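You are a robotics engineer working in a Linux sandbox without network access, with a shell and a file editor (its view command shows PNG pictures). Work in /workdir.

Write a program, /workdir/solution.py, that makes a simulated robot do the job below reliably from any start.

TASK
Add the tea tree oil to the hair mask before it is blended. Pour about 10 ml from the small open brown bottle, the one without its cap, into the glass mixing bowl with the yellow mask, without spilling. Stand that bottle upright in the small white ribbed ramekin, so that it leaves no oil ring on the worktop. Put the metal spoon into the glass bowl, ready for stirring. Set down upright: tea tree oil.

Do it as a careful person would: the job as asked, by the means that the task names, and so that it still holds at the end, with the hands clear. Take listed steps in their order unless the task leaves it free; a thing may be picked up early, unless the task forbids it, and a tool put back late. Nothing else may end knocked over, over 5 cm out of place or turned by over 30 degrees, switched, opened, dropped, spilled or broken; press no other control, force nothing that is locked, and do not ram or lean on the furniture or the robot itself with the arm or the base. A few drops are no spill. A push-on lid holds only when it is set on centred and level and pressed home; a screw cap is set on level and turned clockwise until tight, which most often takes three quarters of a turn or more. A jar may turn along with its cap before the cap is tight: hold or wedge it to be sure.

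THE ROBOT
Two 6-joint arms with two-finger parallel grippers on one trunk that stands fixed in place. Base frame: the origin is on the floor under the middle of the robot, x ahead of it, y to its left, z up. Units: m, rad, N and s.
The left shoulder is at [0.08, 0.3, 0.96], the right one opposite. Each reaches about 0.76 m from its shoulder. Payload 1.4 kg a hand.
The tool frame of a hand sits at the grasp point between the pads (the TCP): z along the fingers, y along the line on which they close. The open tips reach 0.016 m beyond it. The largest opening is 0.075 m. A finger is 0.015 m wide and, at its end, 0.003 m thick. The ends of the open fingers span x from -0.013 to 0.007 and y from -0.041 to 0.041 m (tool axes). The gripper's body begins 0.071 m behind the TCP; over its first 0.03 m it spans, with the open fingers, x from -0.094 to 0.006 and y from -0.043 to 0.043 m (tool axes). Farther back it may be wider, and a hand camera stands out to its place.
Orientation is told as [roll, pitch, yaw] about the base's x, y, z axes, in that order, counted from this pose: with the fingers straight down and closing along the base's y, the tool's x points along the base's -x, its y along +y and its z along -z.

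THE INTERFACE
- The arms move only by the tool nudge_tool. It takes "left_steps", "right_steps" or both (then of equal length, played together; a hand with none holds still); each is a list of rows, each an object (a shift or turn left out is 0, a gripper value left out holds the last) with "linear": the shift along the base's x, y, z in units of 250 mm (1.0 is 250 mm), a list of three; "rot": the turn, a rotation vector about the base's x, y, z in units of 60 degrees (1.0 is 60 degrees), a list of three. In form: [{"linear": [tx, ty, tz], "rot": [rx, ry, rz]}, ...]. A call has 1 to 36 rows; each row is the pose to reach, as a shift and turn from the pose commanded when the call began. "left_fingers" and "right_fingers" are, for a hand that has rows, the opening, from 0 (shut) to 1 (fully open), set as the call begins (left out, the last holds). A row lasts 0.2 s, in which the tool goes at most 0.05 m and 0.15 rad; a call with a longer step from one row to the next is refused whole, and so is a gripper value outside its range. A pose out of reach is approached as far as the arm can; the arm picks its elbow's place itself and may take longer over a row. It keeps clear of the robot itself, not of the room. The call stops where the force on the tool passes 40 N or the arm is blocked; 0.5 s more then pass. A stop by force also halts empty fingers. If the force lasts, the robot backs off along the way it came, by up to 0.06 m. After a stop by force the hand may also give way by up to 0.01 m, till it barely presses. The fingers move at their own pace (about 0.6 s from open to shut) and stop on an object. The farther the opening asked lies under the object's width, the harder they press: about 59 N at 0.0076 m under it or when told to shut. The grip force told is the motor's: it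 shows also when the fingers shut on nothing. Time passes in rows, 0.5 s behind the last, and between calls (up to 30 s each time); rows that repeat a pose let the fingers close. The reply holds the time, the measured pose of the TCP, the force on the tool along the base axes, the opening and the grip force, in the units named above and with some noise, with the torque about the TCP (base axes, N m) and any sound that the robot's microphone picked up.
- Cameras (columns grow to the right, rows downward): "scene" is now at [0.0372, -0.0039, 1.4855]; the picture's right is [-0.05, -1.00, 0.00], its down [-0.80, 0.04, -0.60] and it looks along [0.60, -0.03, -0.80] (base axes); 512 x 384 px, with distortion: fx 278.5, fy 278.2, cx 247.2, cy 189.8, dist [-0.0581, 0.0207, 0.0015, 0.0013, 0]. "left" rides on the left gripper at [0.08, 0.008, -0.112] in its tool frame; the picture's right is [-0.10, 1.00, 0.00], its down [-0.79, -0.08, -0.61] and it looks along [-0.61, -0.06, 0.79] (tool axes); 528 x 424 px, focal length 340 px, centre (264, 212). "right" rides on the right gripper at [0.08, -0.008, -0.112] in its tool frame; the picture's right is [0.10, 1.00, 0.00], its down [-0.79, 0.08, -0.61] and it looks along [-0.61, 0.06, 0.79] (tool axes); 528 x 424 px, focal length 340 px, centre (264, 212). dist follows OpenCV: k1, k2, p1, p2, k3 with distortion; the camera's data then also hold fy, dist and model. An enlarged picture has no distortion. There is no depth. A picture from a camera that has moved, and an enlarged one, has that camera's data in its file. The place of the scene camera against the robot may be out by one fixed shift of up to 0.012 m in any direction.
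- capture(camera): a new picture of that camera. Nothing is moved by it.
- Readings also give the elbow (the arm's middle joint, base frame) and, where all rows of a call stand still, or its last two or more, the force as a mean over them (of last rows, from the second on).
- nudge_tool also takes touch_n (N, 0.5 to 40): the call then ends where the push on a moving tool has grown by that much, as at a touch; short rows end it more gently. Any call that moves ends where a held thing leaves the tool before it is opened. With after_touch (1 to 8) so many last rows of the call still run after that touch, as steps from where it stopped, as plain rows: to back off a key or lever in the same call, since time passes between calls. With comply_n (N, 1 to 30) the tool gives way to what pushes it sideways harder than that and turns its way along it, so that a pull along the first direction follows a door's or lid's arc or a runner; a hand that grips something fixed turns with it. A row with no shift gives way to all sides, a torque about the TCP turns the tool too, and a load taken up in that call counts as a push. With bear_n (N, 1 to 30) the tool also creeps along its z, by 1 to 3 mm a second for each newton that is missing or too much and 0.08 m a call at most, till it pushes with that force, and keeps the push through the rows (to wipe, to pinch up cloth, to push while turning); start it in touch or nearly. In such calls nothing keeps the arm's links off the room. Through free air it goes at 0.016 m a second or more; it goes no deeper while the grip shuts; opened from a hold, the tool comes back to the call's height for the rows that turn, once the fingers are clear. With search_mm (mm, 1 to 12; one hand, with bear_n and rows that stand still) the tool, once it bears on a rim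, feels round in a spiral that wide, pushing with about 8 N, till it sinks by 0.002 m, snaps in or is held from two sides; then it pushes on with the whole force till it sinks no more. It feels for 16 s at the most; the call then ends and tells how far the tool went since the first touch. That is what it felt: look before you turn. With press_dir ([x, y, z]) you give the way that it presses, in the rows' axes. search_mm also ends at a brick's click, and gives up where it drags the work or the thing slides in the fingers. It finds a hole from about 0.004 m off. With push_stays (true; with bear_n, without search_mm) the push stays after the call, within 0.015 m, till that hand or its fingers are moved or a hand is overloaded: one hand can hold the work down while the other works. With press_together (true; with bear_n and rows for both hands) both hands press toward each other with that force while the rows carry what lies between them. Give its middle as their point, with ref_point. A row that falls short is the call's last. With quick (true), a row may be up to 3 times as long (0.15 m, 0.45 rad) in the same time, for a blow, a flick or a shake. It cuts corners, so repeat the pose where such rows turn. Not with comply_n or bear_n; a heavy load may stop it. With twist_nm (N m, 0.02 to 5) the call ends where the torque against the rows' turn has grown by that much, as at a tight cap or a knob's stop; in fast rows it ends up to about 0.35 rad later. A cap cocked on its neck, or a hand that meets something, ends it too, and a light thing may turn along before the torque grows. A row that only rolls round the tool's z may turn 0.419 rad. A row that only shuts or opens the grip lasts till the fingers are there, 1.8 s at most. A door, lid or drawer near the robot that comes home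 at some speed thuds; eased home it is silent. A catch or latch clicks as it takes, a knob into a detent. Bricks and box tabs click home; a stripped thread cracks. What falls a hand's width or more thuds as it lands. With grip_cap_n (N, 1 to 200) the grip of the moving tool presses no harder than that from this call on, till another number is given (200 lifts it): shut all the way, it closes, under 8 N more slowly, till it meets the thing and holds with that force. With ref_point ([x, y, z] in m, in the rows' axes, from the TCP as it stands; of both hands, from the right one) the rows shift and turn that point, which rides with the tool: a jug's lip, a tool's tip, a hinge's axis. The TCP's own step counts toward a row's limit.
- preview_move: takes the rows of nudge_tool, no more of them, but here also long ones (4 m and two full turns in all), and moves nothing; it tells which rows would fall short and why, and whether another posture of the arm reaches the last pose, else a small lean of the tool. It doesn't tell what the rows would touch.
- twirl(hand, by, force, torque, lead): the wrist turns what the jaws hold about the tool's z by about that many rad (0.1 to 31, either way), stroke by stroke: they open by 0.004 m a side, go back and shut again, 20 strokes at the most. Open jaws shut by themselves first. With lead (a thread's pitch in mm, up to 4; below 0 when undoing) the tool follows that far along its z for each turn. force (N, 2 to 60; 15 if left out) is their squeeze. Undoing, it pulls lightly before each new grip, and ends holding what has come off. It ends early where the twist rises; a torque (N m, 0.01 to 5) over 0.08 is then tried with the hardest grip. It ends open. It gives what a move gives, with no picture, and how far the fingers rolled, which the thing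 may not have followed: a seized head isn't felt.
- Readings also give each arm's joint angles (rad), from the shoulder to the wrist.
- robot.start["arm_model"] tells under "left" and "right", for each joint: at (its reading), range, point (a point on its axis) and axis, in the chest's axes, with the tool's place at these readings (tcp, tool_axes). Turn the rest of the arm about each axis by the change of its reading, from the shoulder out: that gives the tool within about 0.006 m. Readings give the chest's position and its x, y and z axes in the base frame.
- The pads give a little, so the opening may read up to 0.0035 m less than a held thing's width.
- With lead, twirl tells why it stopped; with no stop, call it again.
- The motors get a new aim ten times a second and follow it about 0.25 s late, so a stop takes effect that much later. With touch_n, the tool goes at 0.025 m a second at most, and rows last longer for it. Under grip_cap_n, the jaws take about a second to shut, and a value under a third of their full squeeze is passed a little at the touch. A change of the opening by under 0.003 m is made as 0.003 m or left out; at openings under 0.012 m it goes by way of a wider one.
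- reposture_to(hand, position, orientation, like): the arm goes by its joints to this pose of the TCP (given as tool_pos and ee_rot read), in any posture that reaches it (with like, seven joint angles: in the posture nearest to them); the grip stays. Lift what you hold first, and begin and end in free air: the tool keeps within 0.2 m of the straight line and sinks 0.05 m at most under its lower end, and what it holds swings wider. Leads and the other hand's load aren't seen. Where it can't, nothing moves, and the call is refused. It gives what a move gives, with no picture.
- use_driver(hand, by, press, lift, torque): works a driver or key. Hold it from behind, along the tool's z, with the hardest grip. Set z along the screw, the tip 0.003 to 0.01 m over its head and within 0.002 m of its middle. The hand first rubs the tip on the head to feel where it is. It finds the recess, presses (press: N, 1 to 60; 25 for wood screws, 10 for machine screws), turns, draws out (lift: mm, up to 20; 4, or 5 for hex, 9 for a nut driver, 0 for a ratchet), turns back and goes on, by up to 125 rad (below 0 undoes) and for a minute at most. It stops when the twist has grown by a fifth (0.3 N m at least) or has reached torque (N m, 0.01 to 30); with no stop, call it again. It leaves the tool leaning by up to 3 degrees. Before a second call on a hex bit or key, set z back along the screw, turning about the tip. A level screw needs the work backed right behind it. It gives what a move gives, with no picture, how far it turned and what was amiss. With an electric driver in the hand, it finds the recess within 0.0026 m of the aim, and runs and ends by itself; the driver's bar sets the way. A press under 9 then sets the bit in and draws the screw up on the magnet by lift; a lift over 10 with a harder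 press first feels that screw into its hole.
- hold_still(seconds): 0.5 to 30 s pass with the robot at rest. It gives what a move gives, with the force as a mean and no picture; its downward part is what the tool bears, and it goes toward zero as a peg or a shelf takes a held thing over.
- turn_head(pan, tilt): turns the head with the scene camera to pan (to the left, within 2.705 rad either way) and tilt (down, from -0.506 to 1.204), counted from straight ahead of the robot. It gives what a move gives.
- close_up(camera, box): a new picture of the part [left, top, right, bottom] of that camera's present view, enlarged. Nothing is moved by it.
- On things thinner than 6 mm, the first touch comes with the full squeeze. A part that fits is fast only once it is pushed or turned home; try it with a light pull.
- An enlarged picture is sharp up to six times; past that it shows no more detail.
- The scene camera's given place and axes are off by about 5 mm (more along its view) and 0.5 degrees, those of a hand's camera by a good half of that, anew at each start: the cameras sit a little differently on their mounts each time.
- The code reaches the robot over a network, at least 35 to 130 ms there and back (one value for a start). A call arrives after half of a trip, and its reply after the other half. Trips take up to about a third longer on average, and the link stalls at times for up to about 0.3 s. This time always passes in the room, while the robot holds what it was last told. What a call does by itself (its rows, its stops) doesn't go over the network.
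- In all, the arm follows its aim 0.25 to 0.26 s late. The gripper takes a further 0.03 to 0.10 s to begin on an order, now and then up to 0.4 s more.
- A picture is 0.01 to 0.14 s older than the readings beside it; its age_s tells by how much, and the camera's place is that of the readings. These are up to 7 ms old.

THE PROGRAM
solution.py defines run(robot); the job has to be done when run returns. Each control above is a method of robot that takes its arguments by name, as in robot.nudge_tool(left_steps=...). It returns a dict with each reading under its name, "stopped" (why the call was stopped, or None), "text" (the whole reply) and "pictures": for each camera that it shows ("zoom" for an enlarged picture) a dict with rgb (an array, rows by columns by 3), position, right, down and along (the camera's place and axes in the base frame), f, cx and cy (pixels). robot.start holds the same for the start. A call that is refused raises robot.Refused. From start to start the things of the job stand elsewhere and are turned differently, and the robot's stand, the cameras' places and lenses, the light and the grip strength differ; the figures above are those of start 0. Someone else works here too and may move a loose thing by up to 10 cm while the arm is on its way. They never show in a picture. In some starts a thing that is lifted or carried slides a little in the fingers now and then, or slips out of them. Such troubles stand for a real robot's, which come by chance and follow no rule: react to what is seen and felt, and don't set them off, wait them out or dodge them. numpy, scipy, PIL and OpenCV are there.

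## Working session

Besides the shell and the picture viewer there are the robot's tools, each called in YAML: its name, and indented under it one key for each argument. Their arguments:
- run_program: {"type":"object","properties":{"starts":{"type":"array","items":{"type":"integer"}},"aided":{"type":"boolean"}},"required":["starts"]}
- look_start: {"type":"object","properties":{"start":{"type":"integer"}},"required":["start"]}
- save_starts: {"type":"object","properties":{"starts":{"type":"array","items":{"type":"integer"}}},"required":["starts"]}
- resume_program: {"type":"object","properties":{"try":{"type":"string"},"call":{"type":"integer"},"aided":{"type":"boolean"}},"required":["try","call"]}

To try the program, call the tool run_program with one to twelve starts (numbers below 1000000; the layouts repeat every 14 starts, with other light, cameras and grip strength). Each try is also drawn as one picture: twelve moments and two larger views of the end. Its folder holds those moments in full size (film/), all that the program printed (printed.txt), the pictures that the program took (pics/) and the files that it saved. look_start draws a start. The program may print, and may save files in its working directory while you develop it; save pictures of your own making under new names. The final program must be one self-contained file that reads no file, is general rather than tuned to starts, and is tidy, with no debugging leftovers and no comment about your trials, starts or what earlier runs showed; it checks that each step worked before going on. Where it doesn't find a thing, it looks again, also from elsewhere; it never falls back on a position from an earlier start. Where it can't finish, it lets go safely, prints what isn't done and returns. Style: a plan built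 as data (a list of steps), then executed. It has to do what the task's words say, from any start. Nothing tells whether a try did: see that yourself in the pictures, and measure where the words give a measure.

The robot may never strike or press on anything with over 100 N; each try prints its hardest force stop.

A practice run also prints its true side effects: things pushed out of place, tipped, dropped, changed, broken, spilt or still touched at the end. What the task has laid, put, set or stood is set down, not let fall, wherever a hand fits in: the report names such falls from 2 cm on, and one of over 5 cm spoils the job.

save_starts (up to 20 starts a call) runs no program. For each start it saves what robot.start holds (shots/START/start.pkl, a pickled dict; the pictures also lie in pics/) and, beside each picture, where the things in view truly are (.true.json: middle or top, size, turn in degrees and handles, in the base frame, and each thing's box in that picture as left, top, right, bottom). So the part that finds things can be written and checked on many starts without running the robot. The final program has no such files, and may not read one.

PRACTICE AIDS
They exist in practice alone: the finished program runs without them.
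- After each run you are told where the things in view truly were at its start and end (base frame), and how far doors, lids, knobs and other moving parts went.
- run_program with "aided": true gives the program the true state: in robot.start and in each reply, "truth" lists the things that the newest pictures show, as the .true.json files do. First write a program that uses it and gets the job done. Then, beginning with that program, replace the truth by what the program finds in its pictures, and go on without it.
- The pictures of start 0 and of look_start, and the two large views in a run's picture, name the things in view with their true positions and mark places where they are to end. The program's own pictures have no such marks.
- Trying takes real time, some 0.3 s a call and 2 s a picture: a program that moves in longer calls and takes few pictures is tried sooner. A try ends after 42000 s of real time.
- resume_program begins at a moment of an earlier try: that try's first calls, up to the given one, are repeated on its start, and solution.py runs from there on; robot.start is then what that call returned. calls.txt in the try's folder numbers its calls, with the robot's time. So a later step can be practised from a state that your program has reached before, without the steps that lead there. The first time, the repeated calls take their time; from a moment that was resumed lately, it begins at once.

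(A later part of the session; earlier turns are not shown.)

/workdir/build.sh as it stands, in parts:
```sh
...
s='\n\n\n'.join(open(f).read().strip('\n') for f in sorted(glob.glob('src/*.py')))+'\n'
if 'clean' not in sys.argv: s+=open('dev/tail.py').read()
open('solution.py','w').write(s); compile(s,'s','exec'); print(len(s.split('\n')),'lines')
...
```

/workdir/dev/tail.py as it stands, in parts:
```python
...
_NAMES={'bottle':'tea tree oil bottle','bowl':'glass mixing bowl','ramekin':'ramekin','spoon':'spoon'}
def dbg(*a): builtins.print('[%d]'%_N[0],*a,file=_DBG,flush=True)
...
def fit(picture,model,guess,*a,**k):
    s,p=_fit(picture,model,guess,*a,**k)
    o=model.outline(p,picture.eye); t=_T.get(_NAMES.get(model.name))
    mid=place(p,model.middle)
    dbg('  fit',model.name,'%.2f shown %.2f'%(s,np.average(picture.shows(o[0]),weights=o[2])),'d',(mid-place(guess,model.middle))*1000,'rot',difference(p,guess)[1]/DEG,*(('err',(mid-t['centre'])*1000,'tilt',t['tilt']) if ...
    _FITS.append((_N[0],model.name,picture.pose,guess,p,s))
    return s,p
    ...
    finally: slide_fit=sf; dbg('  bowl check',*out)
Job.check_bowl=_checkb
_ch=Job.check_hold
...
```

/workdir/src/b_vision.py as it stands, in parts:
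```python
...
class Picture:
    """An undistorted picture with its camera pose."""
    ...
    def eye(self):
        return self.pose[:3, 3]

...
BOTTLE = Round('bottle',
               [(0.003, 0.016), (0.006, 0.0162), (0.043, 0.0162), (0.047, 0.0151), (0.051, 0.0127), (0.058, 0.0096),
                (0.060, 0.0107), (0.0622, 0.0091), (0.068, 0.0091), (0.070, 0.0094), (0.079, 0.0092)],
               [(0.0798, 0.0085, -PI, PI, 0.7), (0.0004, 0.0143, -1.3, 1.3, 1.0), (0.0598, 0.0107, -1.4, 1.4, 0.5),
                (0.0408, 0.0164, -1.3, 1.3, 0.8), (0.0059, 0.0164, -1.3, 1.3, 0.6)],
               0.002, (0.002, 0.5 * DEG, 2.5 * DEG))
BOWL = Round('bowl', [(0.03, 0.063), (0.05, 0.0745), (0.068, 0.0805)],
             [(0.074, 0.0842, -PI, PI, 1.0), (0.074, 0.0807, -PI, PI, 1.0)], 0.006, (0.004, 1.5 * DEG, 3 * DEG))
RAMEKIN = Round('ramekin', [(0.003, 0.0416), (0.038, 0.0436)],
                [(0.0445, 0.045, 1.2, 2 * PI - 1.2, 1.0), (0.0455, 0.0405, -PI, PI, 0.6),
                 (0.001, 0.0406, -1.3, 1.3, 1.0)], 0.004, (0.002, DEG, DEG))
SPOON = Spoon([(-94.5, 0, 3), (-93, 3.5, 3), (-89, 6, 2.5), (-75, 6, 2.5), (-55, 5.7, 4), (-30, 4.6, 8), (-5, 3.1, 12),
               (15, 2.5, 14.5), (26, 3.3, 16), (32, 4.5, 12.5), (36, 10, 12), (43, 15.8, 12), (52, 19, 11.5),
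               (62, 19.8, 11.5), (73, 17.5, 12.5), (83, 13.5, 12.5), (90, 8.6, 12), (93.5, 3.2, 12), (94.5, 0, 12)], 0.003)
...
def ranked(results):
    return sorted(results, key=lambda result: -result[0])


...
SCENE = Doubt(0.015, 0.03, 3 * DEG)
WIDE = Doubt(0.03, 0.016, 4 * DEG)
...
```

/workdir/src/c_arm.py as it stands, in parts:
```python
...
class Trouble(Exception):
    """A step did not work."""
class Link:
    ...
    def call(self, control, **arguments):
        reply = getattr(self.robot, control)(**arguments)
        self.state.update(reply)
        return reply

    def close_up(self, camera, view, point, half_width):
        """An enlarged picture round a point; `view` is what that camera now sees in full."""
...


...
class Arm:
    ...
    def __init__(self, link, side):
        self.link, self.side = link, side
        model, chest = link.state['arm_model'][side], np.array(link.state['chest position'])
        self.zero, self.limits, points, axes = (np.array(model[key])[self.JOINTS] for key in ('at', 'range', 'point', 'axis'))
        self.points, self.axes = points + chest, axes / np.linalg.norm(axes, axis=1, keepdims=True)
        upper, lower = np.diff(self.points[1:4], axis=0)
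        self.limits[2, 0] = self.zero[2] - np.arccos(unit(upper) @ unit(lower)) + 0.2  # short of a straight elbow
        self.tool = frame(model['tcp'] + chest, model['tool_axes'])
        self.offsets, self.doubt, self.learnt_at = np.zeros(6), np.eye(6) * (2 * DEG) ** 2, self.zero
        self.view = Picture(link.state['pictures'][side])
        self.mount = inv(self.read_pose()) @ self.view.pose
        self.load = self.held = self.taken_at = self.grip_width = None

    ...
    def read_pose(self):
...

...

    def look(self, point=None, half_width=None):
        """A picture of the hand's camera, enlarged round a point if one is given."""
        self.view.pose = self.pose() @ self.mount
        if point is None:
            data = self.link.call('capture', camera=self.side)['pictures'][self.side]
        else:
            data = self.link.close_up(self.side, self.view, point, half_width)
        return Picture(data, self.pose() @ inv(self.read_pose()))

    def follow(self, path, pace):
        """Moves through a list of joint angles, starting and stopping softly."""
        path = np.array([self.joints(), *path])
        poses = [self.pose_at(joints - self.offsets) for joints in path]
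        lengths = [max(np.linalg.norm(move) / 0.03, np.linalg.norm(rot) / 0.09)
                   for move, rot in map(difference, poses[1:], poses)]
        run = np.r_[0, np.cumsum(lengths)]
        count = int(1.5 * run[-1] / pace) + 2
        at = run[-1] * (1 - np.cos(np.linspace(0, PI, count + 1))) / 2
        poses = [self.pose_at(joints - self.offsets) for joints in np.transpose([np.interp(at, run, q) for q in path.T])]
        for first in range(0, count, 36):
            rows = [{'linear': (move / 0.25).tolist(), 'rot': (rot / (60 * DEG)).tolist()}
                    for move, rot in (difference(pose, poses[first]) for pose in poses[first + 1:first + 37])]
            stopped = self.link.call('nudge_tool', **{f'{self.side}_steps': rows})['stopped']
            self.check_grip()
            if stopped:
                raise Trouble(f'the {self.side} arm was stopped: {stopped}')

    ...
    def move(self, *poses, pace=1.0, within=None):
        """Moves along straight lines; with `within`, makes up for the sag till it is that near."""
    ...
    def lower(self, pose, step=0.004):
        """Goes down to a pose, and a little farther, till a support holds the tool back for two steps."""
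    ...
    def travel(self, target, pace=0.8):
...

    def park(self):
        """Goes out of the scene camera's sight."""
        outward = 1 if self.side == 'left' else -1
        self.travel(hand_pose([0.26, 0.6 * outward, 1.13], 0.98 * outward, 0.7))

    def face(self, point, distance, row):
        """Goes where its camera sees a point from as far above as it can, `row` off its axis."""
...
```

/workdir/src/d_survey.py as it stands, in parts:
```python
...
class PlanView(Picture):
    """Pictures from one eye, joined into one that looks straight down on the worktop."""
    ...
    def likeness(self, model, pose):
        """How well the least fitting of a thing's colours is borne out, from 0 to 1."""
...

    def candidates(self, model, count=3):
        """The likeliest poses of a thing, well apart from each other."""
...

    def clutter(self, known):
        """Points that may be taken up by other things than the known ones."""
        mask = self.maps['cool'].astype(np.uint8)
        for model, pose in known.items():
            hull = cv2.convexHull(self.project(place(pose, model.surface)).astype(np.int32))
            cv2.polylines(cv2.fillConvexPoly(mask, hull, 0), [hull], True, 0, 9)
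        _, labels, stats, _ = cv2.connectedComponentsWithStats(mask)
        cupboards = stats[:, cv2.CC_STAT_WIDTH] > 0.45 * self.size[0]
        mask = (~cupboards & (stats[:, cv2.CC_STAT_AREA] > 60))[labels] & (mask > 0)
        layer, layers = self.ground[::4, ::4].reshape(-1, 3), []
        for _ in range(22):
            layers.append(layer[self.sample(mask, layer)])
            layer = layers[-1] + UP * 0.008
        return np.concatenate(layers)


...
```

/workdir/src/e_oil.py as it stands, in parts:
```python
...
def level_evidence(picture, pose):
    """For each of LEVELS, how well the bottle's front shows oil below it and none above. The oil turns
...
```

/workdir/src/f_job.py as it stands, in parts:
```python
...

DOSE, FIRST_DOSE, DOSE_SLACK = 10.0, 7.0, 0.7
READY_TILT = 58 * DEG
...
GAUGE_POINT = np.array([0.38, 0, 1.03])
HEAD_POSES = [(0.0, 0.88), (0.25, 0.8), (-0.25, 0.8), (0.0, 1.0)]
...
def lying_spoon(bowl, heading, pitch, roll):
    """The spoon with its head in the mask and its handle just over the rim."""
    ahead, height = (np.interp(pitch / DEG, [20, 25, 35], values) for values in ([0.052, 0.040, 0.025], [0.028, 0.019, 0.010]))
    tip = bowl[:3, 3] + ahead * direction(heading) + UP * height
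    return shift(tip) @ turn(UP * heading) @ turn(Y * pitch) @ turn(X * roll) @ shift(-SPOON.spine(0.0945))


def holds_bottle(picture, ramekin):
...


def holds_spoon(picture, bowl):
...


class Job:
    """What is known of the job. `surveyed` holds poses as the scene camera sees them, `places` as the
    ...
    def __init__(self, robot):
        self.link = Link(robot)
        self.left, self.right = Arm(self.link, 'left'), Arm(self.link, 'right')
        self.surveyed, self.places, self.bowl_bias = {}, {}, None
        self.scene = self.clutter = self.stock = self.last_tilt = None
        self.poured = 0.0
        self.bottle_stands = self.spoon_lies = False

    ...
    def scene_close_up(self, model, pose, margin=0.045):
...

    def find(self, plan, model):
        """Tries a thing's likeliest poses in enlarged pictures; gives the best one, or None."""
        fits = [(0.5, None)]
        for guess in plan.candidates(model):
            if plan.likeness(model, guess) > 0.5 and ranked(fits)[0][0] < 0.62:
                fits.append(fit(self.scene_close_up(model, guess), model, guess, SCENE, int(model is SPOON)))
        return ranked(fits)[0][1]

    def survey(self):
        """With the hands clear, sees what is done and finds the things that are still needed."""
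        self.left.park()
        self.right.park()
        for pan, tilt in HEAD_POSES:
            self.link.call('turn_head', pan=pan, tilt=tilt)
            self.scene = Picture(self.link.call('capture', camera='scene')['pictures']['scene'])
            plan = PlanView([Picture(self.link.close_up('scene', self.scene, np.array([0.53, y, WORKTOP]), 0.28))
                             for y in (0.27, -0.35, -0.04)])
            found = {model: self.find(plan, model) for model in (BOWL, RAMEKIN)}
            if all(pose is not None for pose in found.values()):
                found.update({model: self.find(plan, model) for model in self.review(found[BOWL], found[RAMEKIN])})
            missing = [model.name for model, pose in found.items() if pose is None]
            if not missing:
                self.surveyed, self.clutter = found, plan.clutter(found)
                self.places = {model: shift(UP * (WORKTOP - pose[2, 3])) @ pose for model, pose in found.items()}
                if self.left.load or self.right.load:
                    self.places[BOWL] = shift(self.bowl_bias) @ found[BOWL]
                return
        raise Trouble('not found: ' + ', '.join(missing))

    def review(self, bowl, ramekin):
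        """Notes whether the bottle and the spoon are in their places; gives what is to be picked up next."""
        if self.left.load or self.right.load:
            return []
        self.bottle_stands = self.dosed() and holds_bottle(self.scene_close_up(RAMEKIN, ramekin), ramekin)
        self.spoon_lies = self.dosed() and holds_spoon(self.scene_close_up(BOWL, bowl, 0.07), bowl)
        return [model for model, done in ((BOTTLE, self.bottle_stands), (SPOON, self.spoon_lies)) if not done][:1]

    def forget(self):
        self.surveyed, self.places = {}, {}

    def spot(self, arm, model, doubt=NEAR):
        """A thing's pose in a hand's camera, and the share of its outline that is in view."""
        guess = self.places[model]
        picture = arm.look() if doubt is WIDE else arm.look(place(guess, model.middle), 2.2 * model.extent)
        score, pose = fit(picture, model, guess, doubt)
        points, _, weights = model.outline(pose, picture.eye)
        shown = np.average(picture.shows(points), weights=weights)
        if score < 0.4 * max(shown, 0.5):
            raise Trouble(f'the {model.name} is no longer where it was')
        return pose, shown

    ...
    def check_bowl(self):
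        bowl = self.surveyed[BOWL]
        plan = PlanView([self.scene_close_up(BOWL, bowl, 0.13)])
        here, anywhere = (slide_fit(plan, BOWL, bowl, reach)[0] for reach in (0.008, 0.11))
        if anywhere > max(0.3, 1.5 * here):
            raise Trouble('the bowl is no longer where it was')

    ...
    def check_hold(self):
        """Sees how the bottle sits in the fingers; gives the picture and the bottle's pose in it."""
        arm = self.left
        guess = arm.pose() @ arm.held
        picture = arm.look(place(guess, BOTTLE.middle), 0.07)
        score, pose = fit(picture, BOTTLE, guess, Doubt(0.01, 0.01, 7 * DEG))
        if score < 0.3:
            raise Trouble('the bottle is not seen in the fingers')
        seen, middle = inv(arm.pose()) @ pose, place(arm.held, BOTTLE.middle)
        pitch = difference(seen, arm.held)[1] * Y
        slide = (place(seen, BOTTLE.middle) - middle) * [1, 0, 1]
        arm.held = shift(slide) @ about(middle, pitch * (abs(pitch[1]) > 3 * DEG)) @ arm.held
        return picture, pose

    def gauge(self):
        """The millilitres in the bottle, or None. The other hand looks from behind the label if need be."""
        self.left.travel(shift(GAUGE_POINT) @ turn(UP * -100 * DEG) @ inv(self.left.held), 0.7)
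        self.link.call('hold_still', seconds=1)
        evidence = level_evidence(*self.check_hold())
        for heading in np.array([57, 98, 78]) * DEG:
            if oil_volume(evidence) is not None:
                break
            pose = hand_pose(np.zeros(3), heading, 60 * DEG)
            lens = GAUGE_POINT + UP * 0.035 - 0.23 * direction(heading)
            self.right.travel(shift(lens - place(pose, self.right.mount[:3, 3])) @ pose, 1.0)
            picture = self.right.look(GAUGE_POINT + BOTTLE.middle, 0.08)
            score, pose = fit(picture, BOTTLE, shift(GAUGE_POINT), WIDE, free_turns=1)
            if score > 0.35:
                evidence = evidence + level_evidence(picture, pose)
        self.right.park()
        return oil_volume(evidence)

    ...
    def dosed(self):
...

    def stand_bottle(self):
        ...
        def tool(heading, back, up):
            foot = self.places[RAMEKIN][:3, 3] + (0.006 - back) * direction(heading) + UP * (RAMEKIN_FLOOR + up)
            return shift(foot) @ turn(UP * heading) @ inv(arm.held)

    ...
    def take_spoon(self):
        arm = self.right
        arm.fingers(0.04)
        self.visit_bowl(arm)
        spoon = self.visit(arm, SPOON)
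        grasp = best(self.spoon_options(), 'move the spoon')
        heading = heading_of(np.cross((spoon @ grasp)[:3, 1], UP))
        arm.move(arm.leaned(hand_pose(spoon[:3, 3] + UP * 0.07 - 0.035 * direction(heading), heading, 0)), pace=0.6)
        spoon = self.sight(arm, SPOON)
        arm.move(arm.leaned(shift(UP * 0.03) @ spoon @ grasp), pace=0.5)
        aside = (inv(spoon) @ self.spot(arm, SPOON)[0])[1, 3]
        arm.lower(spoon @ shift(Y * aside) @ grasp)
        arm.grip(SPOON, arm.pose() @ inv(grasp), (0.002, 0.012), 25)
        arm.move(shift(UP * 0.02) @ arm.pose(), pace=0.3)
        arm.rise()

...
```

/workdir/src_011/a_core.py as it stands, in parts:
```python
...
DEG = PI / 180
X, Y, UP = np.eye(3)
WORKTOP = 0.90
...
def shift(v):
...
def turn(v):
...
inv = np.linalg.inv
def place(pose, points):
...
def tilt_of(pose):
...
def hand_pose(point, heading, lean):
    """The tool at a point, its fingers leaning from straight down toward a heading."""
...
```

```bash
cd /workdir; python3 - <<'P'
s=open('src/f_job.py').read()
i=s.index('    def find(self'); j=s.index('    def forget(')
s=s[:i]+'''    def survey(self):
        """With the hands clear, sees what is done and finds the things that are needed next."""
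        self.left.park()
        self.right.park()
        pan, tilt = self.head_poses[0]
        self.link.call('turn_head', pan=pan, tilt=tilt)
        self.scene = Picture(self.link.call('capture', camera='scene')['pictures']['scene'])
        plan = PlanView([Picture(self.link.close_up('scene', self.scene, np.array([0.53, y, WORKTOP]), 0.28))
                         for y in (0.27, -0.35, -0.04)])
        found = {model: self.locate(plan, model) for model in (BOWL, RAMEKIN)}
        loaded = self.left.load or self.right.load
        if self.dosed() and not loaded:
            self.bottle_stands = holds_bottle(self.scene_close_up(RAMEKIN, found[RAMEKIN]), found[RAMEKIN])
            self.spoon_lies = holds_spoon(self.scene_close_up(BOWL, found[BOWL], 0.07), found[BOWL])
        if not loaded and not (self.bottle_stands and self.spoon_lies):
            model, arm = (SPOON, self.right) if self.bottle_stands else (BOTTLE, self.left)
            found[model] = self.locate(plan, model, arm)
        self.surveyed, self.clutter = found, plan.clutter(found)
        self.places = {model: shift(UP * (WORKTOP - pose[2, 3])) @ pose for model, pose in found.items()}
        if loaded:
            self.places[BOWL] = shift(self.bowl_bias) @ found[BOWL]

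    def locate(self, plan, model, arm=None):
        """Finds a thing with the scene camera, else with a hand's camera. After a miss the head looks
        another way."""
        pose = plan.find(model, self.scene_close_up)
        for y in (0.4, 0.15) if arm else ():
            if pose is None:
                arm.face(np.array([0.55, y * arm.outward, WORKTOP]), 0.4, -0.25)
                pose = PlanView([arm.look()]).find(model, arm.look_at)
        if pose is None:
            self.head_poses.rotate(-1)
            raise Trouble(f'the {model.name} is not found')
        return pose

'''+s[j:]
s=s.replace("""        self.scene = self.clutter = self.stock""","""        self.head_poses = collections.deque(HEAD_POSES)
        self.scene = self.clutter = self.stock""")
s=s.replace("arm.look() if doubt is WIDE else arm.look(place(guess, model.middle), 2.2 * model.extent)","arm.look() if doubt is WIDE else arm.look_at(model, guess, 1.2 * model.extent)")
s=s.replace("picture = arm.look(place(guess, BOTTLE.middle), 0.07)","picture = arm.look_at(BOTTLE, guess, 0.03)")
s=s.replace("picture = self.right.look(GAUGE_POINT + BOTTLE.middle, 0.08)","picture = self.right.look_at(BOTTLE, shift(GAUGE_POINT), 0.04)")
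s=s.replace("""        if anywhere > max(0.3, 1.5 * here):""","""        if here < max(0.2, 0.7 * anywhere):""")
s=s.replace("DOSE, FIRST_DOSE, DOSE_SLACK = 10.0, 7.0, 0.7","DOSE, FIRST_DOSE, DOSE_SLACK = 10.0, 7.0, 1.0")
s=s.replace("""        self.left.travel(shift(GAUGE_POINT) @ turn(UP * -100 * DEG) @ inv(self.left.held), 0.7)
        self.link.call('hold_still', seconds=1)
        evidence = level_evidence(*self.check_hold())
""","""        arm, upright = self.left, shift(GAUGE_POINT) @ turn(UP * -100 * DEG)
        arm.travel(upright @ inv(arm.held), 0.7)
        for _ in range(3):
            self.link.call('hold_still', seconds=1)
            evidence = level_evidence(*self.check_hold())
            if tilt_of(arm.pose() @ arm.held) < 2.5 * DEG:
                break
            arm.move(upright @ inv(arm.held), pace=0.3)
""")
s=s.replace("(0.006 - back)","(0.002 - back)")
s=s.replace("""        arm.lower(spoon @ shift(Y * aside) @ grasp)
""","""        arm.lower(spoon @ shift(Y * aside) @ grasp)
        self.bowl_bias += UP * np.clip((arm.pose() - spoon @ grasp)[2, 3], -0.005, 0.005)
        self.places[BOWL] = shift(self.bowl_bias) @ self.surveyed[BOWL]
""")
s=s.replace("[0.028, 0.019, 0.010]","[0.031, 0.022, 0.013]")
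open('src/f_job.py','w').write(s)

s=open('src/d_survey.py').read()
s=s.replace('''    def clutter(self''','''    def find(self, model, close_up):
        """Tries a thing's likeliest poses in enlarged pictures; gives the best one, or None."""
        fits = [(0.5, None)]
        for guess in self.candidates(model):
            if self.likeness(model, guess) > 0.45 and ranked(fits)[0][0] < 0.62:
                fits.append(fit(close_up(model, guess), model, guess, SCENE, int(model is SPOON)))
        return ranked(fits)[0][1]

    def clutter(self''')
open('src/d_survey.py','w').write(s)

s=open('src/c_arm.py').read()
i=s.index('    def look(self'); j=s.index('    def follow(')
s=s[:i]+'''    def corrected(self, data):
        return Picture(data, self.pose() @ inv(self.read_pose()))

    def look(self):
        return self.corrected(self.link.call('capture', camera=self.side)['pictures'][self.side])

    def look_at(self, model, pose, margin=0.045):
        """An enlarged picture of a thing."""
        self.view.pose = self.pose() @ self.mount
        return self.corrected(self.link.close_up(self.side, self.view, place(pose, model.middle), model.extent + margin))

'''+s[j:]
s=s.replace("        self.link, self.side = link, side\n","        self.link, self.side, self.outward = link, side, 1 if side == 'left' else -1\n")
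s=s.replace("""        outward = 1 if self.side == 'left' else -1
        self.travel(hand_pose([0.26, 0.6 * outward, 1.13], 0.98 * outward, 0.7))""","""        self.travel(hand_pose([0.26, 0.6 * self.outward, 1.13], 0.98 * self.outward, 0.7))""")
open('src/c_arm.py','w').write(s)

s=open('dev/tail.py').read()
s=s.replace("Job.check_bowl=_checkb","""    if self.right.load and 'spoon' in _T:
        p=self.right.pose()@self.right.held; t=_T['spoon']; dbg('  spoon in hand: true tilt',t['tilt'],'believed %.0f'%(tilt_of(p)/DEG),'true-believed',(t['centre']-place(p,SPOON.middle))*1000,'bowl',(_T[_NAMES['bowl']]['centre']-place(self.places[BOWL],BOWL.middle))*1000)
Job.check_bowl=_checkb
if 'BLIND' in FLAGS:
    _find=PlanView.find
    PlanView.find=lambda s,m,c: None if m in (BOTTLE,SPOON) and s.eye[2]>1.4 and s.eye[0]<0.2 else _find(s,m,c)""")
open('dev/tail.py','w').write(s)
s=open('build.sh').read()
s=s.replace("s+=open('dev/tail.py').read()","s+='FLAGS=%r\\n'%sys.argv[1:]+open('dev/tail.py').read()")
open('build.sh','w').write(s)
P
sh build.sh BLIND; grep -n "\.look(" src/*.py | cut -c1-140
```

```text
1220 lines
src/f_job.py:98:                pose = PlanView([arm.look()]).find(model, arm.look_at)
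src/f_job.py:110:        picture = arm.look() if doubt is WIDE else arm.look_at(model, guess, 1.2 * model.extent)
src/f_job.py:242:        if np.linalg.norm(mask_offset(arm.look(), self.places[BOWL])) > 0.025:
```

run_program:
  starts: [36,38]
  aided: true

```text
start 36: the program ran to its end; ended at 298 s after 159 calls; force stops 0; side effects: none; picture: runs/014_start36/film.png
truly, at the start (base frame, m): tea tree oil bottle middle [0.503, 0.095, 0.94], turned -153.0 degrees; glass mixing bowl middle [0.468, -0.088, 0.937], turned 41.0 degrees; ramekin middle [0.413, 0.219, 0.923], turned 51.0 degrees; spoon middle [0.487, -0.314, 0.909], turned -30.0 degrees; lid middle [0.4, 0.1, 0.909], turned -90.0 degrees; silicone spatula middle [0.618, 0.26, 0.906], turned -87.0 degrees; top left kitchen unit drawer middle [0.578, 0.478, 0.77], slid to 0.0 (shut 0.0, open 0.475); hand mixer middle [0.654, -0.383, 0.988], turned -88.0 degrees; kitchen scale tare button middle [0.623, 0.569, 0.919], slid to -0.0 (shut 0.0, open 0.002); left beater middle [0.624, -0.258, 1.051], turned 90.0 degrees
truly, at the end (base frame, m): tea tree oil bottle middle [0.423, 0.216, 0.948], turned -138.0 degrees; glass mixing bowl middle [0.468, -0.088, 0.937], turned 41.0 degrees; ramekin middle [0.413, 0.219, 0.923], turned 51.0 degrees; spoon middle [0.435, -0.11, 0.955], turned 30.0 degrees; comb middle [0.41, -0.86, 0.902], turned -95.0 degrees
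truly, parts that move: top left kitchen unit drawer slides from 0 (shut) to 475 (open) mm: 0 at the start, 0 to 0 on the way, 0 at the end; kitchen scale tare button slides from 0 (shut) to 2 (open) mm: -0 at the start, -0 to -0 on the way, -0 at the end; mixer eject button slides from 0 (shut) to 7 (open) mm: -0 at the start, -0 to -0 on the way, -0 at the end; mixer speed slider slides from 0 (shut) to 24 (open) mm: -0 at the start, -0 to -0 on the way, -0 at the end; left mixer spindle turns from 0 (shut) to 360 (open) degrees: -0 at the start, -0 to -0 on the way, -0 at the end; second left kitchen unit drawer slides from 0 (shut) to 475 (open) mm: 0 at the start, 0 to 0 on the way, 0 at the end; middle kitchen unit cupboard door turns from 0 (shut) to 94 (open) degrees: 0 at the start, 0 to 0 on the way, 0 at the end
Done: about 10.7 ml poured, the bottle stands in the ramekin, the spoon lies in the bowl.

start 38: the program ran to its end; ended at 339 s after 176 calls; force stops 0; side effects: none; picture: runs/014_start38/film.png
truly, at the start (base frame, m): tea tree oil bottle middle [0.621, 0.051, 0.94], turned -152.0 degrees; glass mixing bowl middle [0.489, -0.028, 0.937], turned 11.0 degrees; ramekin middle [0.488, 0.288, 0.923], turned 131.0 degrees; spoon middle [0.494, -0.241, 0.909], turned 34.0 degrees; lid middle [0.45, 0.1, 0.909], turned -90.0 degrees; silicone spatula middle [0.668, 0.26, 0.906], turned -87.0 degrees; top left kitchen unit drawer middle [0.628, 0.478, 0.77], slid to 0.0 (shut 0.0, open 0.475); middle kitchen unit cupboard door middle [0.429, -0.371, 0.505], turned to 0.0 degrees (shut 0.0, open 94.0); left beater middle [0.674, -0.258, 1.051], turned 90.0 degrees; hand mixer middle [0.704, -0.383, 0.988], turned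 -88.0 degrees; right beater middle [0.717, -0.258, 1.051], turned 90.0 degrees
truly, at the end (base frame, m): tea tree oil bottle middle [0.495, 0.289, 0.948], turned -129.0 degrees; glass mixing bowl middle [0.489, -0.028, 0.937], turned 11.0 degrees; ramekin middle [0.488, 0.288, 0.923], turned 131.0 degrees; spoon middle [0.459, -0.049, 0.954], turned 31.0 degrees; comb middle [0.46, -0.86, 0.902], turned -95.0 degrees
truly, parts that move: top left kitchen unit drawer slides from 0 (shut) to 475 (open) mm: 0 at the start, 0 to 0 on the way, 0 at the end; middle kitchen unit cupboard door turns from 0 (shut) to 94 (open) degrees: 0 at the start, 0 to 0 on the way, 0 at the end; kitchen scale tare button slides from 0 (shut) to 2 (open) mm: -0 at the start, -0 to -0 on the way, -0 at the end; left mixer spindle turns from 0 (shut) to 360 (open) degrees: -0 at the start, -0 to -0 on the way, -0 at the end; right mixer spindle turns from 0 (shut) to 360 (open) degrees: 0 at the start, 0 to 0 on the way, 0 at the end; second left kitchen unit drawer slides from 0 (shut) to 475 (open) mm: 0 at the start, 0 to 0 on the way, 0 at the end; mixer eject button slides from 0 (shut) to 7 (open) mm: -0 at the start, -0 to -0 on the way, -0 at the end; mixer speed slider slides from 0 (shut) to 24 (open) mm: -0 at the start, -0 to -0 on the way, -0 at the end
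Done: about 10.0 ml poured, the bottle stands in the ramekin, the spoon lies in the bowl.
```

```bash
cd /workdir; ls; cat build.sh; wc -l src/*.py; cat src/a_core.py src/b_vision.py
```

```text
build.sh
dev
mont.py
pics
runs
shots
solution.py
src
src_011
start0
tmp
cd /workdir
python3 - "$@" <<'P'
import glob,sys
s='\n\n\n'.join(open(f).read().strip('\n') for f in sorted(glob.glob('src/*.py')))+'\n'
if 'clean' not in sys.argv: s+='FLAGS=%r\n'%sys.argv[1:]+open('dev/tail.py').read()
open('solution.py','w').write(s); compile(s,'s','exec'); print(len(s.split('\n')),'lines')
P
   84 src/a_core.py
  233 src/b_vision.py
  272 src/c_arm.py
   78 src/d_survey.py
   47 src/e_oil.py
  394 src/f_job.py
 1108 total
"""Pours about 10 ml of tea tree oil into the hair mask, stands the bottle in the ramekin
and lays the spoon in the bowl.

Things are found by fitting their outlines to pictures: first in the scene camera, then, at every
approach, in the camera of the hand that works on them. Poses are 4x4 matrices in the base frame.
"""
import collections
import itertools

import cv2
import numpy as np
from scipy import ndimage, optimize, spatial
from scipy.spatial.transform import Rotation

PI = np.pi
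DEG = PI / 180
X, Y, UP = np.eye(3)
WORKTOP = 0.90
SAFE_HEIGHT = WORKTOP + 0.105


# ---------------------------------------------------------------- geometry

def unit(v):
    return np.asarray(v, float) / np.linalg.norm(v)


def shift(v):
    pose = np.eye(4)
    pose[:3, 3] = v
    return pose


def turn(v):
    pose = np.eye(4)
    pose[:3, :3] = cv2.Rodrigues(np.asarray(v, float))[0]
    return pose


def frame(origin, axes):
    pose = shift(origin)
    pose[:3, :3] = Rotation.from_matrix(np.transpose(axes)).as_matrix()
    return pose


def about(point, v):
    """A turn by the rotation vector v about a point."""
    return shift(point) @ turn(v) @ shift(-point)


inv = np.linalg.inv


def place(pose, points):
    return np.asarray(points) @ pose[:3, :3].T + pose[:3, 3]


def difference(to, start):
    """Shift and rotation vector that lead from one pose to another."""
    return to[:3, 3] - start[:3, 3], Rotation.from_matrix(to[:3, :3] @ start[:3, :3].T).as_rotvec()


def blend(start, to, share):
    move, rot = difference(to, start)
    return shift(move * share) @ about(start[:3, 3], rot * share) @ start


def heading_of(v):
    return np.arctan2(v[1], v[0])


def direction(heading):
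    return np.array([np.cos(heading), np.sin(heading), 0])


def tilt_of(pose):
    return np.arccos(np.clip(pose[2, 2], -1, 1))


def hand_pose(point, heading, lean):
    """The tool at a point, its fingers leaning from straight down toward a heading."""
    return shift(point) @ turn(UP * heading) @ turn(-Y * lean) @ np.diag([-1.0, 1, -1, 1])


# ---------------------------------------------------------------- pictures and outlines

class Picture:
    """An undistorted picture with its camera pose."""

    def __init__(self, data, correction=np.eye(4)):
        self.rgb = np.asarray(data['rgb'])
        self.pose = correction @ frame(data['position'], [data['right'], data['down'], data['along']])
        self.f = float(data['f'])
        self.centre = np.array([data['cx'], data['cy']], float) - 0.5
        self.size = np.array(self.rgb.shape[1::-1])
        self.fields = {}

    @property
    def eye(self):
        return self.pose[:3, 3]

    def depth(self, points):
        return (points - self.eye) @ self.pose[:3, 2]

    def project(self, points):
        d = (points - self.eye) @ self.pose[:3, :3]
        return self.centre + self.f * d[..., :2] / np.maximum(d[..., 2:], 1e-3)

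    def ray(self, pixel):
        return self.pose[:3, :3] @ np.r_[(pixel - self.centre) / self.f, 1]

    def shows(self, points):
        pixels = self.project(points)
        return ((pixels >= 0) & (pixels <= self.size - 1)).all(-1)

    def colours(self, points):
        u, v = np.moveaxis(self.project(points), -1, 0)
        return np.stack([ndimage.map_coordinates(self.rgb[..., k], [v, u], float, 1, 'nearest') for k in range(3)], -1)

    def edges(self, blur):
        """Edge directions as doubled-angle vectors, of a length near 1 on any clear edge."""
        if blur not in self.fields:
            image = cv2.GaussianBlur(np.log(self.rgb.astype(np.float32) + 20), (0, 0), 1.0)
            gx, gy = cv2.Sobel(image, -1, 1, 0) / 8, cv2.Sobel(image, -1, 0, 1) / 8
            xx, yy, xy = (gx * gx).sum(2), (gy * gy).sum(2), (gx * gy).sum(2)
            grain = max(6 * np.median(xx + yy), 0.02 ** 2)
            field = np.dstack([xx - yy, 2 * xy]) / (xx + yy + grain)[..., None]
            field *= np.minimum((xx + yy) / grain / 30, 1)[..., None] ** 0.12
            self.fields[blur] = cv2.GaussianBlur(field, (0, 0), blur) if blur > 1 else field
        return self.fields[blur]

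    def marks(self, outline):
        """Pixels of an outline, and its weighted normals there as doubled-angle vectors."""
        points, tangents, weights = outline
        pixels = self.project(points)
        t = self.project(points + 1e-4 * tangents) - pixels
        t /= np.linalg.norm(t, axis=1, keepdims=True) + 1e-12
        normals = np.stack([t[:, 1] ** 2 - t[:, 0] ** 2, -2 * t[:, 0] * t[:, 1]], 1)
        return pixels, normals * (weights / weights.sum())[:, None]

    def score(self, outline, blur=1.0):
        """About the share of an outline that lies on edges."""
        pixels, normals = self.marks(outline)
        field = self.edges(blur)
        return sum(ndimage.map_coordinates(field[..., k], pixels.T[::-1], order=1) @ normals[:, k] for k in (0, 1))

    def slide(self, outline, reach):
        """The best score of an outline that is shifted by up to `reach` pixels, and that shift."""
        pixels, normals = self.marks(outline)
        field, r = self.edges(2.0), int(reach)
        total = np.zeros((2 * r + 1, 2 * r + 1), np.float32)
        for (u, v), normal in zip(np.round(pixels).astype(int).tolist(), normals.astype(np.float32)):
            u0, u1 = max(u - r, 0), min(u + r + 1, self.size[0])
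            v0, v1 = max(v - r, 0), min(v + r + 1, self.size[1])
            if u0 < u1 and v0 < v1:
                total[v0 - v + r:v1 - v + r, u0 - u + r:u1 - u + r] += field[v0:v1, u0:u1] @ normal
        row, column = np.unravel_index(total.argmax(), total.shape)
        return float(total[row, column]), np.array([column - r, row - r], float)


class Round:
    """A round thing with its origin in its foot. The side is a list of (height, radius); a ring is
    (height, radius, first angle, last angle, weight), with the angle 0 facing the eye."""

    def __init__(self, name, side, rings, spacing, errors):
        self.name, self.errors, self.variants = name, errors, [self]
        heights, radii = np.transpose(side)
        run = np.r_[0, np.cumsum(np.hypot(np.diff(heights), np.diff(radii)))]
        at = np.arange(spacing / 2, run[-1], spacing)
        (z0, self.z, z1), (r0, self.r, r1) = (np.interp(at + [[-5e-4], [0], [5e-4]], run, v) for v in (heights, radii))
        self.slope = (r1 - r0) / np.maximum(z1 - z0, 1e-5)
        self.rings = np.array([(z, r, angle, weight) for z, r, first, last, weight in rings
                               for angle in np.linspace(first, last, max(3, int(r * (last - first) / spacing)))])
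        self.height = self.rings[:, 0].max()
        self.middle = UP * self.height / 2
        self.extent = max(self.rings[:, 1].max(), self.height / 2)
        shell = np.r_[np.c_[self.z, self.r][::2], np.unique(self.rings[:, :2], axis=0)]
        self.surface = np.array([(r * np.cos(a), r * np.sin(a), z) for z, r in shell
                                 for a in np.arange(0, 2 * PI, 0.006 / r)])

    def outline(self, pose, eye):
        foot, axis = pose[:3, 3], pose[:3, 2]
        high = (eye - foot) @ axis
        front = eye - foot - high * axis
        across = unit(np.cross(axis, front))
        facing = (self.r + self.slope * (high - self.z)) / np.linalg.norm(front)
        grazing = np.arccos(np.clip(facing, -1, 1))
        z, r, angle, weight = self.rings.T
        out = np.r_[grazing, -grazing, angle][:, None]
        out = np.cos(out) * unit(front) + np.sin(out) * across
        sides = 2 * len(self.z)
        points = foot + np.r_[self.z, self.z, z][:, None] * axis + np.r_[self.r, self.r, r][:, None] * out
        tangents = np.r_[axis + out[:sides] * np.tile(self.slope, 2)[:, None], np.cross(axis, out[sides:])]
        return points, tangents, np.r_[np.tile(np.abs(facing) < 1, 2), weight]

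    def level(self, pose):
        return shift(place(pose, self.middle) - self.middle)

    def turn_axes(self, pose, eye):
        """The two axes about which it can lean: the first shows as a roll in the picture."""
        across = unit(np.cross(pose[:3, 2], eye - pose[:3, 3]))
        return np.array([np.cross(across, pose[:3, 2]), across])


class Spoon:
    """A spoon with its origin on the worktop under its middle and x toward its head. Its edge is a
    list of (x, half width, height) in mm. Its variants lie rolled to a side or on their face."""

    def __init__(self, edge, spacing, roll=0.0):
        self.name, self.errors = 'spoon', (0.004, PI, 5 * DEG)
        self.variants = [self] + [Spoon(edge, spacing, angle * DEG) for angle in (-15, 15, 180) if not roll]
        edge = np.array(edge) / 1000
        ring = place(about(UP * 0.01, X * roll), np.r_[edge, edge[::-1] * [1, -1, 1]])
        run = np.r_[0, np.cumsum(np.linalg.norm(np.diff(ring, axis=0), axis=1))]
        at = np.arange(spacing / 2, run[-1], spacing)
        before, self.surface, after = (np.transpose([np.interp(at + d, run, v) for v in ring.T]) for d in (-2e-3, 0, 2e-3))
        self.tangents = (after - before) / 4e-3
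        self.weights = 1 + 2 * np.abs(self.tangents[:, 1])
        self.edge, self.middle, self.extent = edge, UP * 0.01, 0.09

    def spine(self, x):
        return np.array([x, 0, np.interp(x, self.edge[:, 0], self.edge[:, 2])])

    def outline(self, pose, eye):
        return place(pose, self.surface), self.tangents @ pose[:3, :3].T, self.weights

    def level(self, pose):
        return shift(pose[:3, 3]) @ turn(UP * heading_of(pose[:3, 0]))

    def turn_axes(self, pose, eye):
        """The axes of its heading and of its pitch."""
        return np.array([pose[:3, 2], pose[:3, 1]])


BOTTLE = Round('bottle',
               [(0.003, 0.016), (0.006, 0.0162), (0.043, 0.0162), (0.047, 0.0151), (0.051, 0.0127), (0.058, 0.0096),
                (0.060, 0.0107), (0.0622, 0.0091), (0.068, 0.0091), (0.070, 0.0094), (0.079, 0.0092)],
               [(0.0798, 0.0085, -PI, PI, 0.7), (0.0004, 0.0143, -1.3, 1.3, 1.0), (0.0598, 0.0107, -1.4, 1.4, 0.5),
                (0.0408, 0.0164, -1.3, 1.3, 0.8), (0.0059, 0.0164, -1.3, 1.3, 0.6)],
               0.002, (0.002, 0.5 * DEG, 2.5 * DEG))
BOWL = Round('bowl', [(0.03, 0.063), (0.05, 0.0745), (0.068, 0.0805)],
             [(0.074, 0.0842, -PI, PI, 1.0), (0.074, 0.0807, -PI, PI, 1.0)], 0.006, (0.004, 1.5 * DEG, 3 * DEG))
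RAMEKIN = Round('ramekin', [(0.003, 0.0416), (0.038, 0.0436)],
                [(0.0445, 0.045, 1.2, 2 * PI - 1.2, 1.0), (0.0455, 0.0405, -PI, PI, 0.6),
                 (0.001, 0.0406, -1.3, 1.3, 1.0)], 0.004, (0.002, DEG, DEG))
SPOON = Spoon([(-94.5, 0, 3), (-93, 3.5, 3), (-89, 6, 2.5), (-75, 6, 2.5), (-55, 5.7, 4), (-30, 4.6, 8), (-5, 3.1, 12),
               (15, 2.5, 14.5), (26, 3.3, 16), (32, 4.5, 12.5), (36, 10, 12), (43, 15.8, 12), (52, 19, 11.5),
               (62, 19.8, 11.5), (73, 17.5, 12.5), (83, 13.5, 12.5), (90, 8.6, 12), (93.5, 3.2, 12), (94.5, 0, 12)], 0.003)


def slide_fit(picture, model, pose, reach):
    """Score and pose after the best shift across the view by up to `reach`."""
    middle = place(pose, model.middle)
    depth = picture.depth(middle)
    score, pixels = picture.slide(model.outline(pose, picture.eye), min(reach * picture.f / max(depth, 0.02), 150))
    return score, shift(picture.eye + picture.ray(picture.project(middle) + pixels) * depth - middle) @ pose


def ranked(results):
    return sorted(results, key=lambda result: -result[0])


def polish_fit(picture, model, pose, free_turns, cost):
    """The nearby pose whose outline lies best on the edges, with its score less its cost."""
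    for blur in (2.0, 1.0):
        middle = place(pose, model.middle)
        view = unit(middle - picture.eye)
        across = unit(np.cross(view, picture.pose[:3, 1]))
        pixel = picture.depth(middle) / picture.f
        moves = pixel * np.array([across, np.cross(view, across), view * picture.depth(middle) / model.extent])
        turns = (pixel / model.extent * model.turn_axes(pose, picture.eye) * [[1], [2]])[:free_turns]

        def moved(x):
            return shift(x[:3] @ moves) @ about(middle, x[3:] @ turns) @ pose

        def loss(x):
            other = moved(x)
            return cost(other) - picture.score(model.outline(other, picture.eye), blur)

        start = np.zeros(3 + free_turns)
        best = optimize.minimize(loss, start, method='Nelder-Mead', options=dict(
            initial_simplex=np.vstack([start, np.eye(len(start)) * blur]), xatol=0.05, fatol=1e-3))
        pose = moved(best.x)
    return -best.fun, pose


Doubt = collections.namedtuple('Doubt', 'across height angle')
SCENE = Doubt(0.015, 0.03, 3 * DEG)
WIDE = Doubt(0.03, 0.016, 4 * DEG)
NEAR = Doubt(0.008, 0.006, 2.5 * DEG)


def fit(picture, model, guess, doubt, free_turns=2):
    """Score and pose of a thing that lies within about the given doubt of the guess."""
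    return ranked(fit_variant(picture, variant, guess, doubt, free_turns) for variant in model.variants)[0]


def fit_variant(picture, model, guess, doubt, free_turns):
    middle, axes = place(guess, model.middle), model.turn_axes(guess, picture.eye)
    depth = picture.depth(middle)
    step = 4 * depth / (picture.f * model.extent)

    def cost(pose):
        move = (place(pose, model.middle) - middle) / [doubt.across, doubt.across, doubt.height]
        return 0.02 * (move @ move + (3 - np.sum(pose[:3, :3] * guess[:3, :3])) / doubt.angle ** 2)

    def grid(reach, most):
        count = min(round(reach / step), most)
        return np.linspace(-reach, reach, 2 * count + 1) if count else [0.0]

    trials = itertools.product(grid(1.5 * doubt.across / depth, 5), grid(1.2 * doubt.angle, 2 * (free_turns > 0)),
                               grid(1.2 * doubt.angle, 1 * (free_turns > 1)))
    guesses = [shift((middle - picture.eye) * farther) @ about(middle, turns @ axes) @ guess for farther, *turns in trials]
    slid = (slide_fit(picture, model, pose, 1.8 * doubt.across) for pose in guesses)
    rough = ranked((score - cost(pose), pose) for score, pose in slid)
    score, pose = ranked(polish_fit(picture, model, pose, free_turns, cost) for _, pose in rough[:4])[0]
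    return score + cost(pose), pose
```

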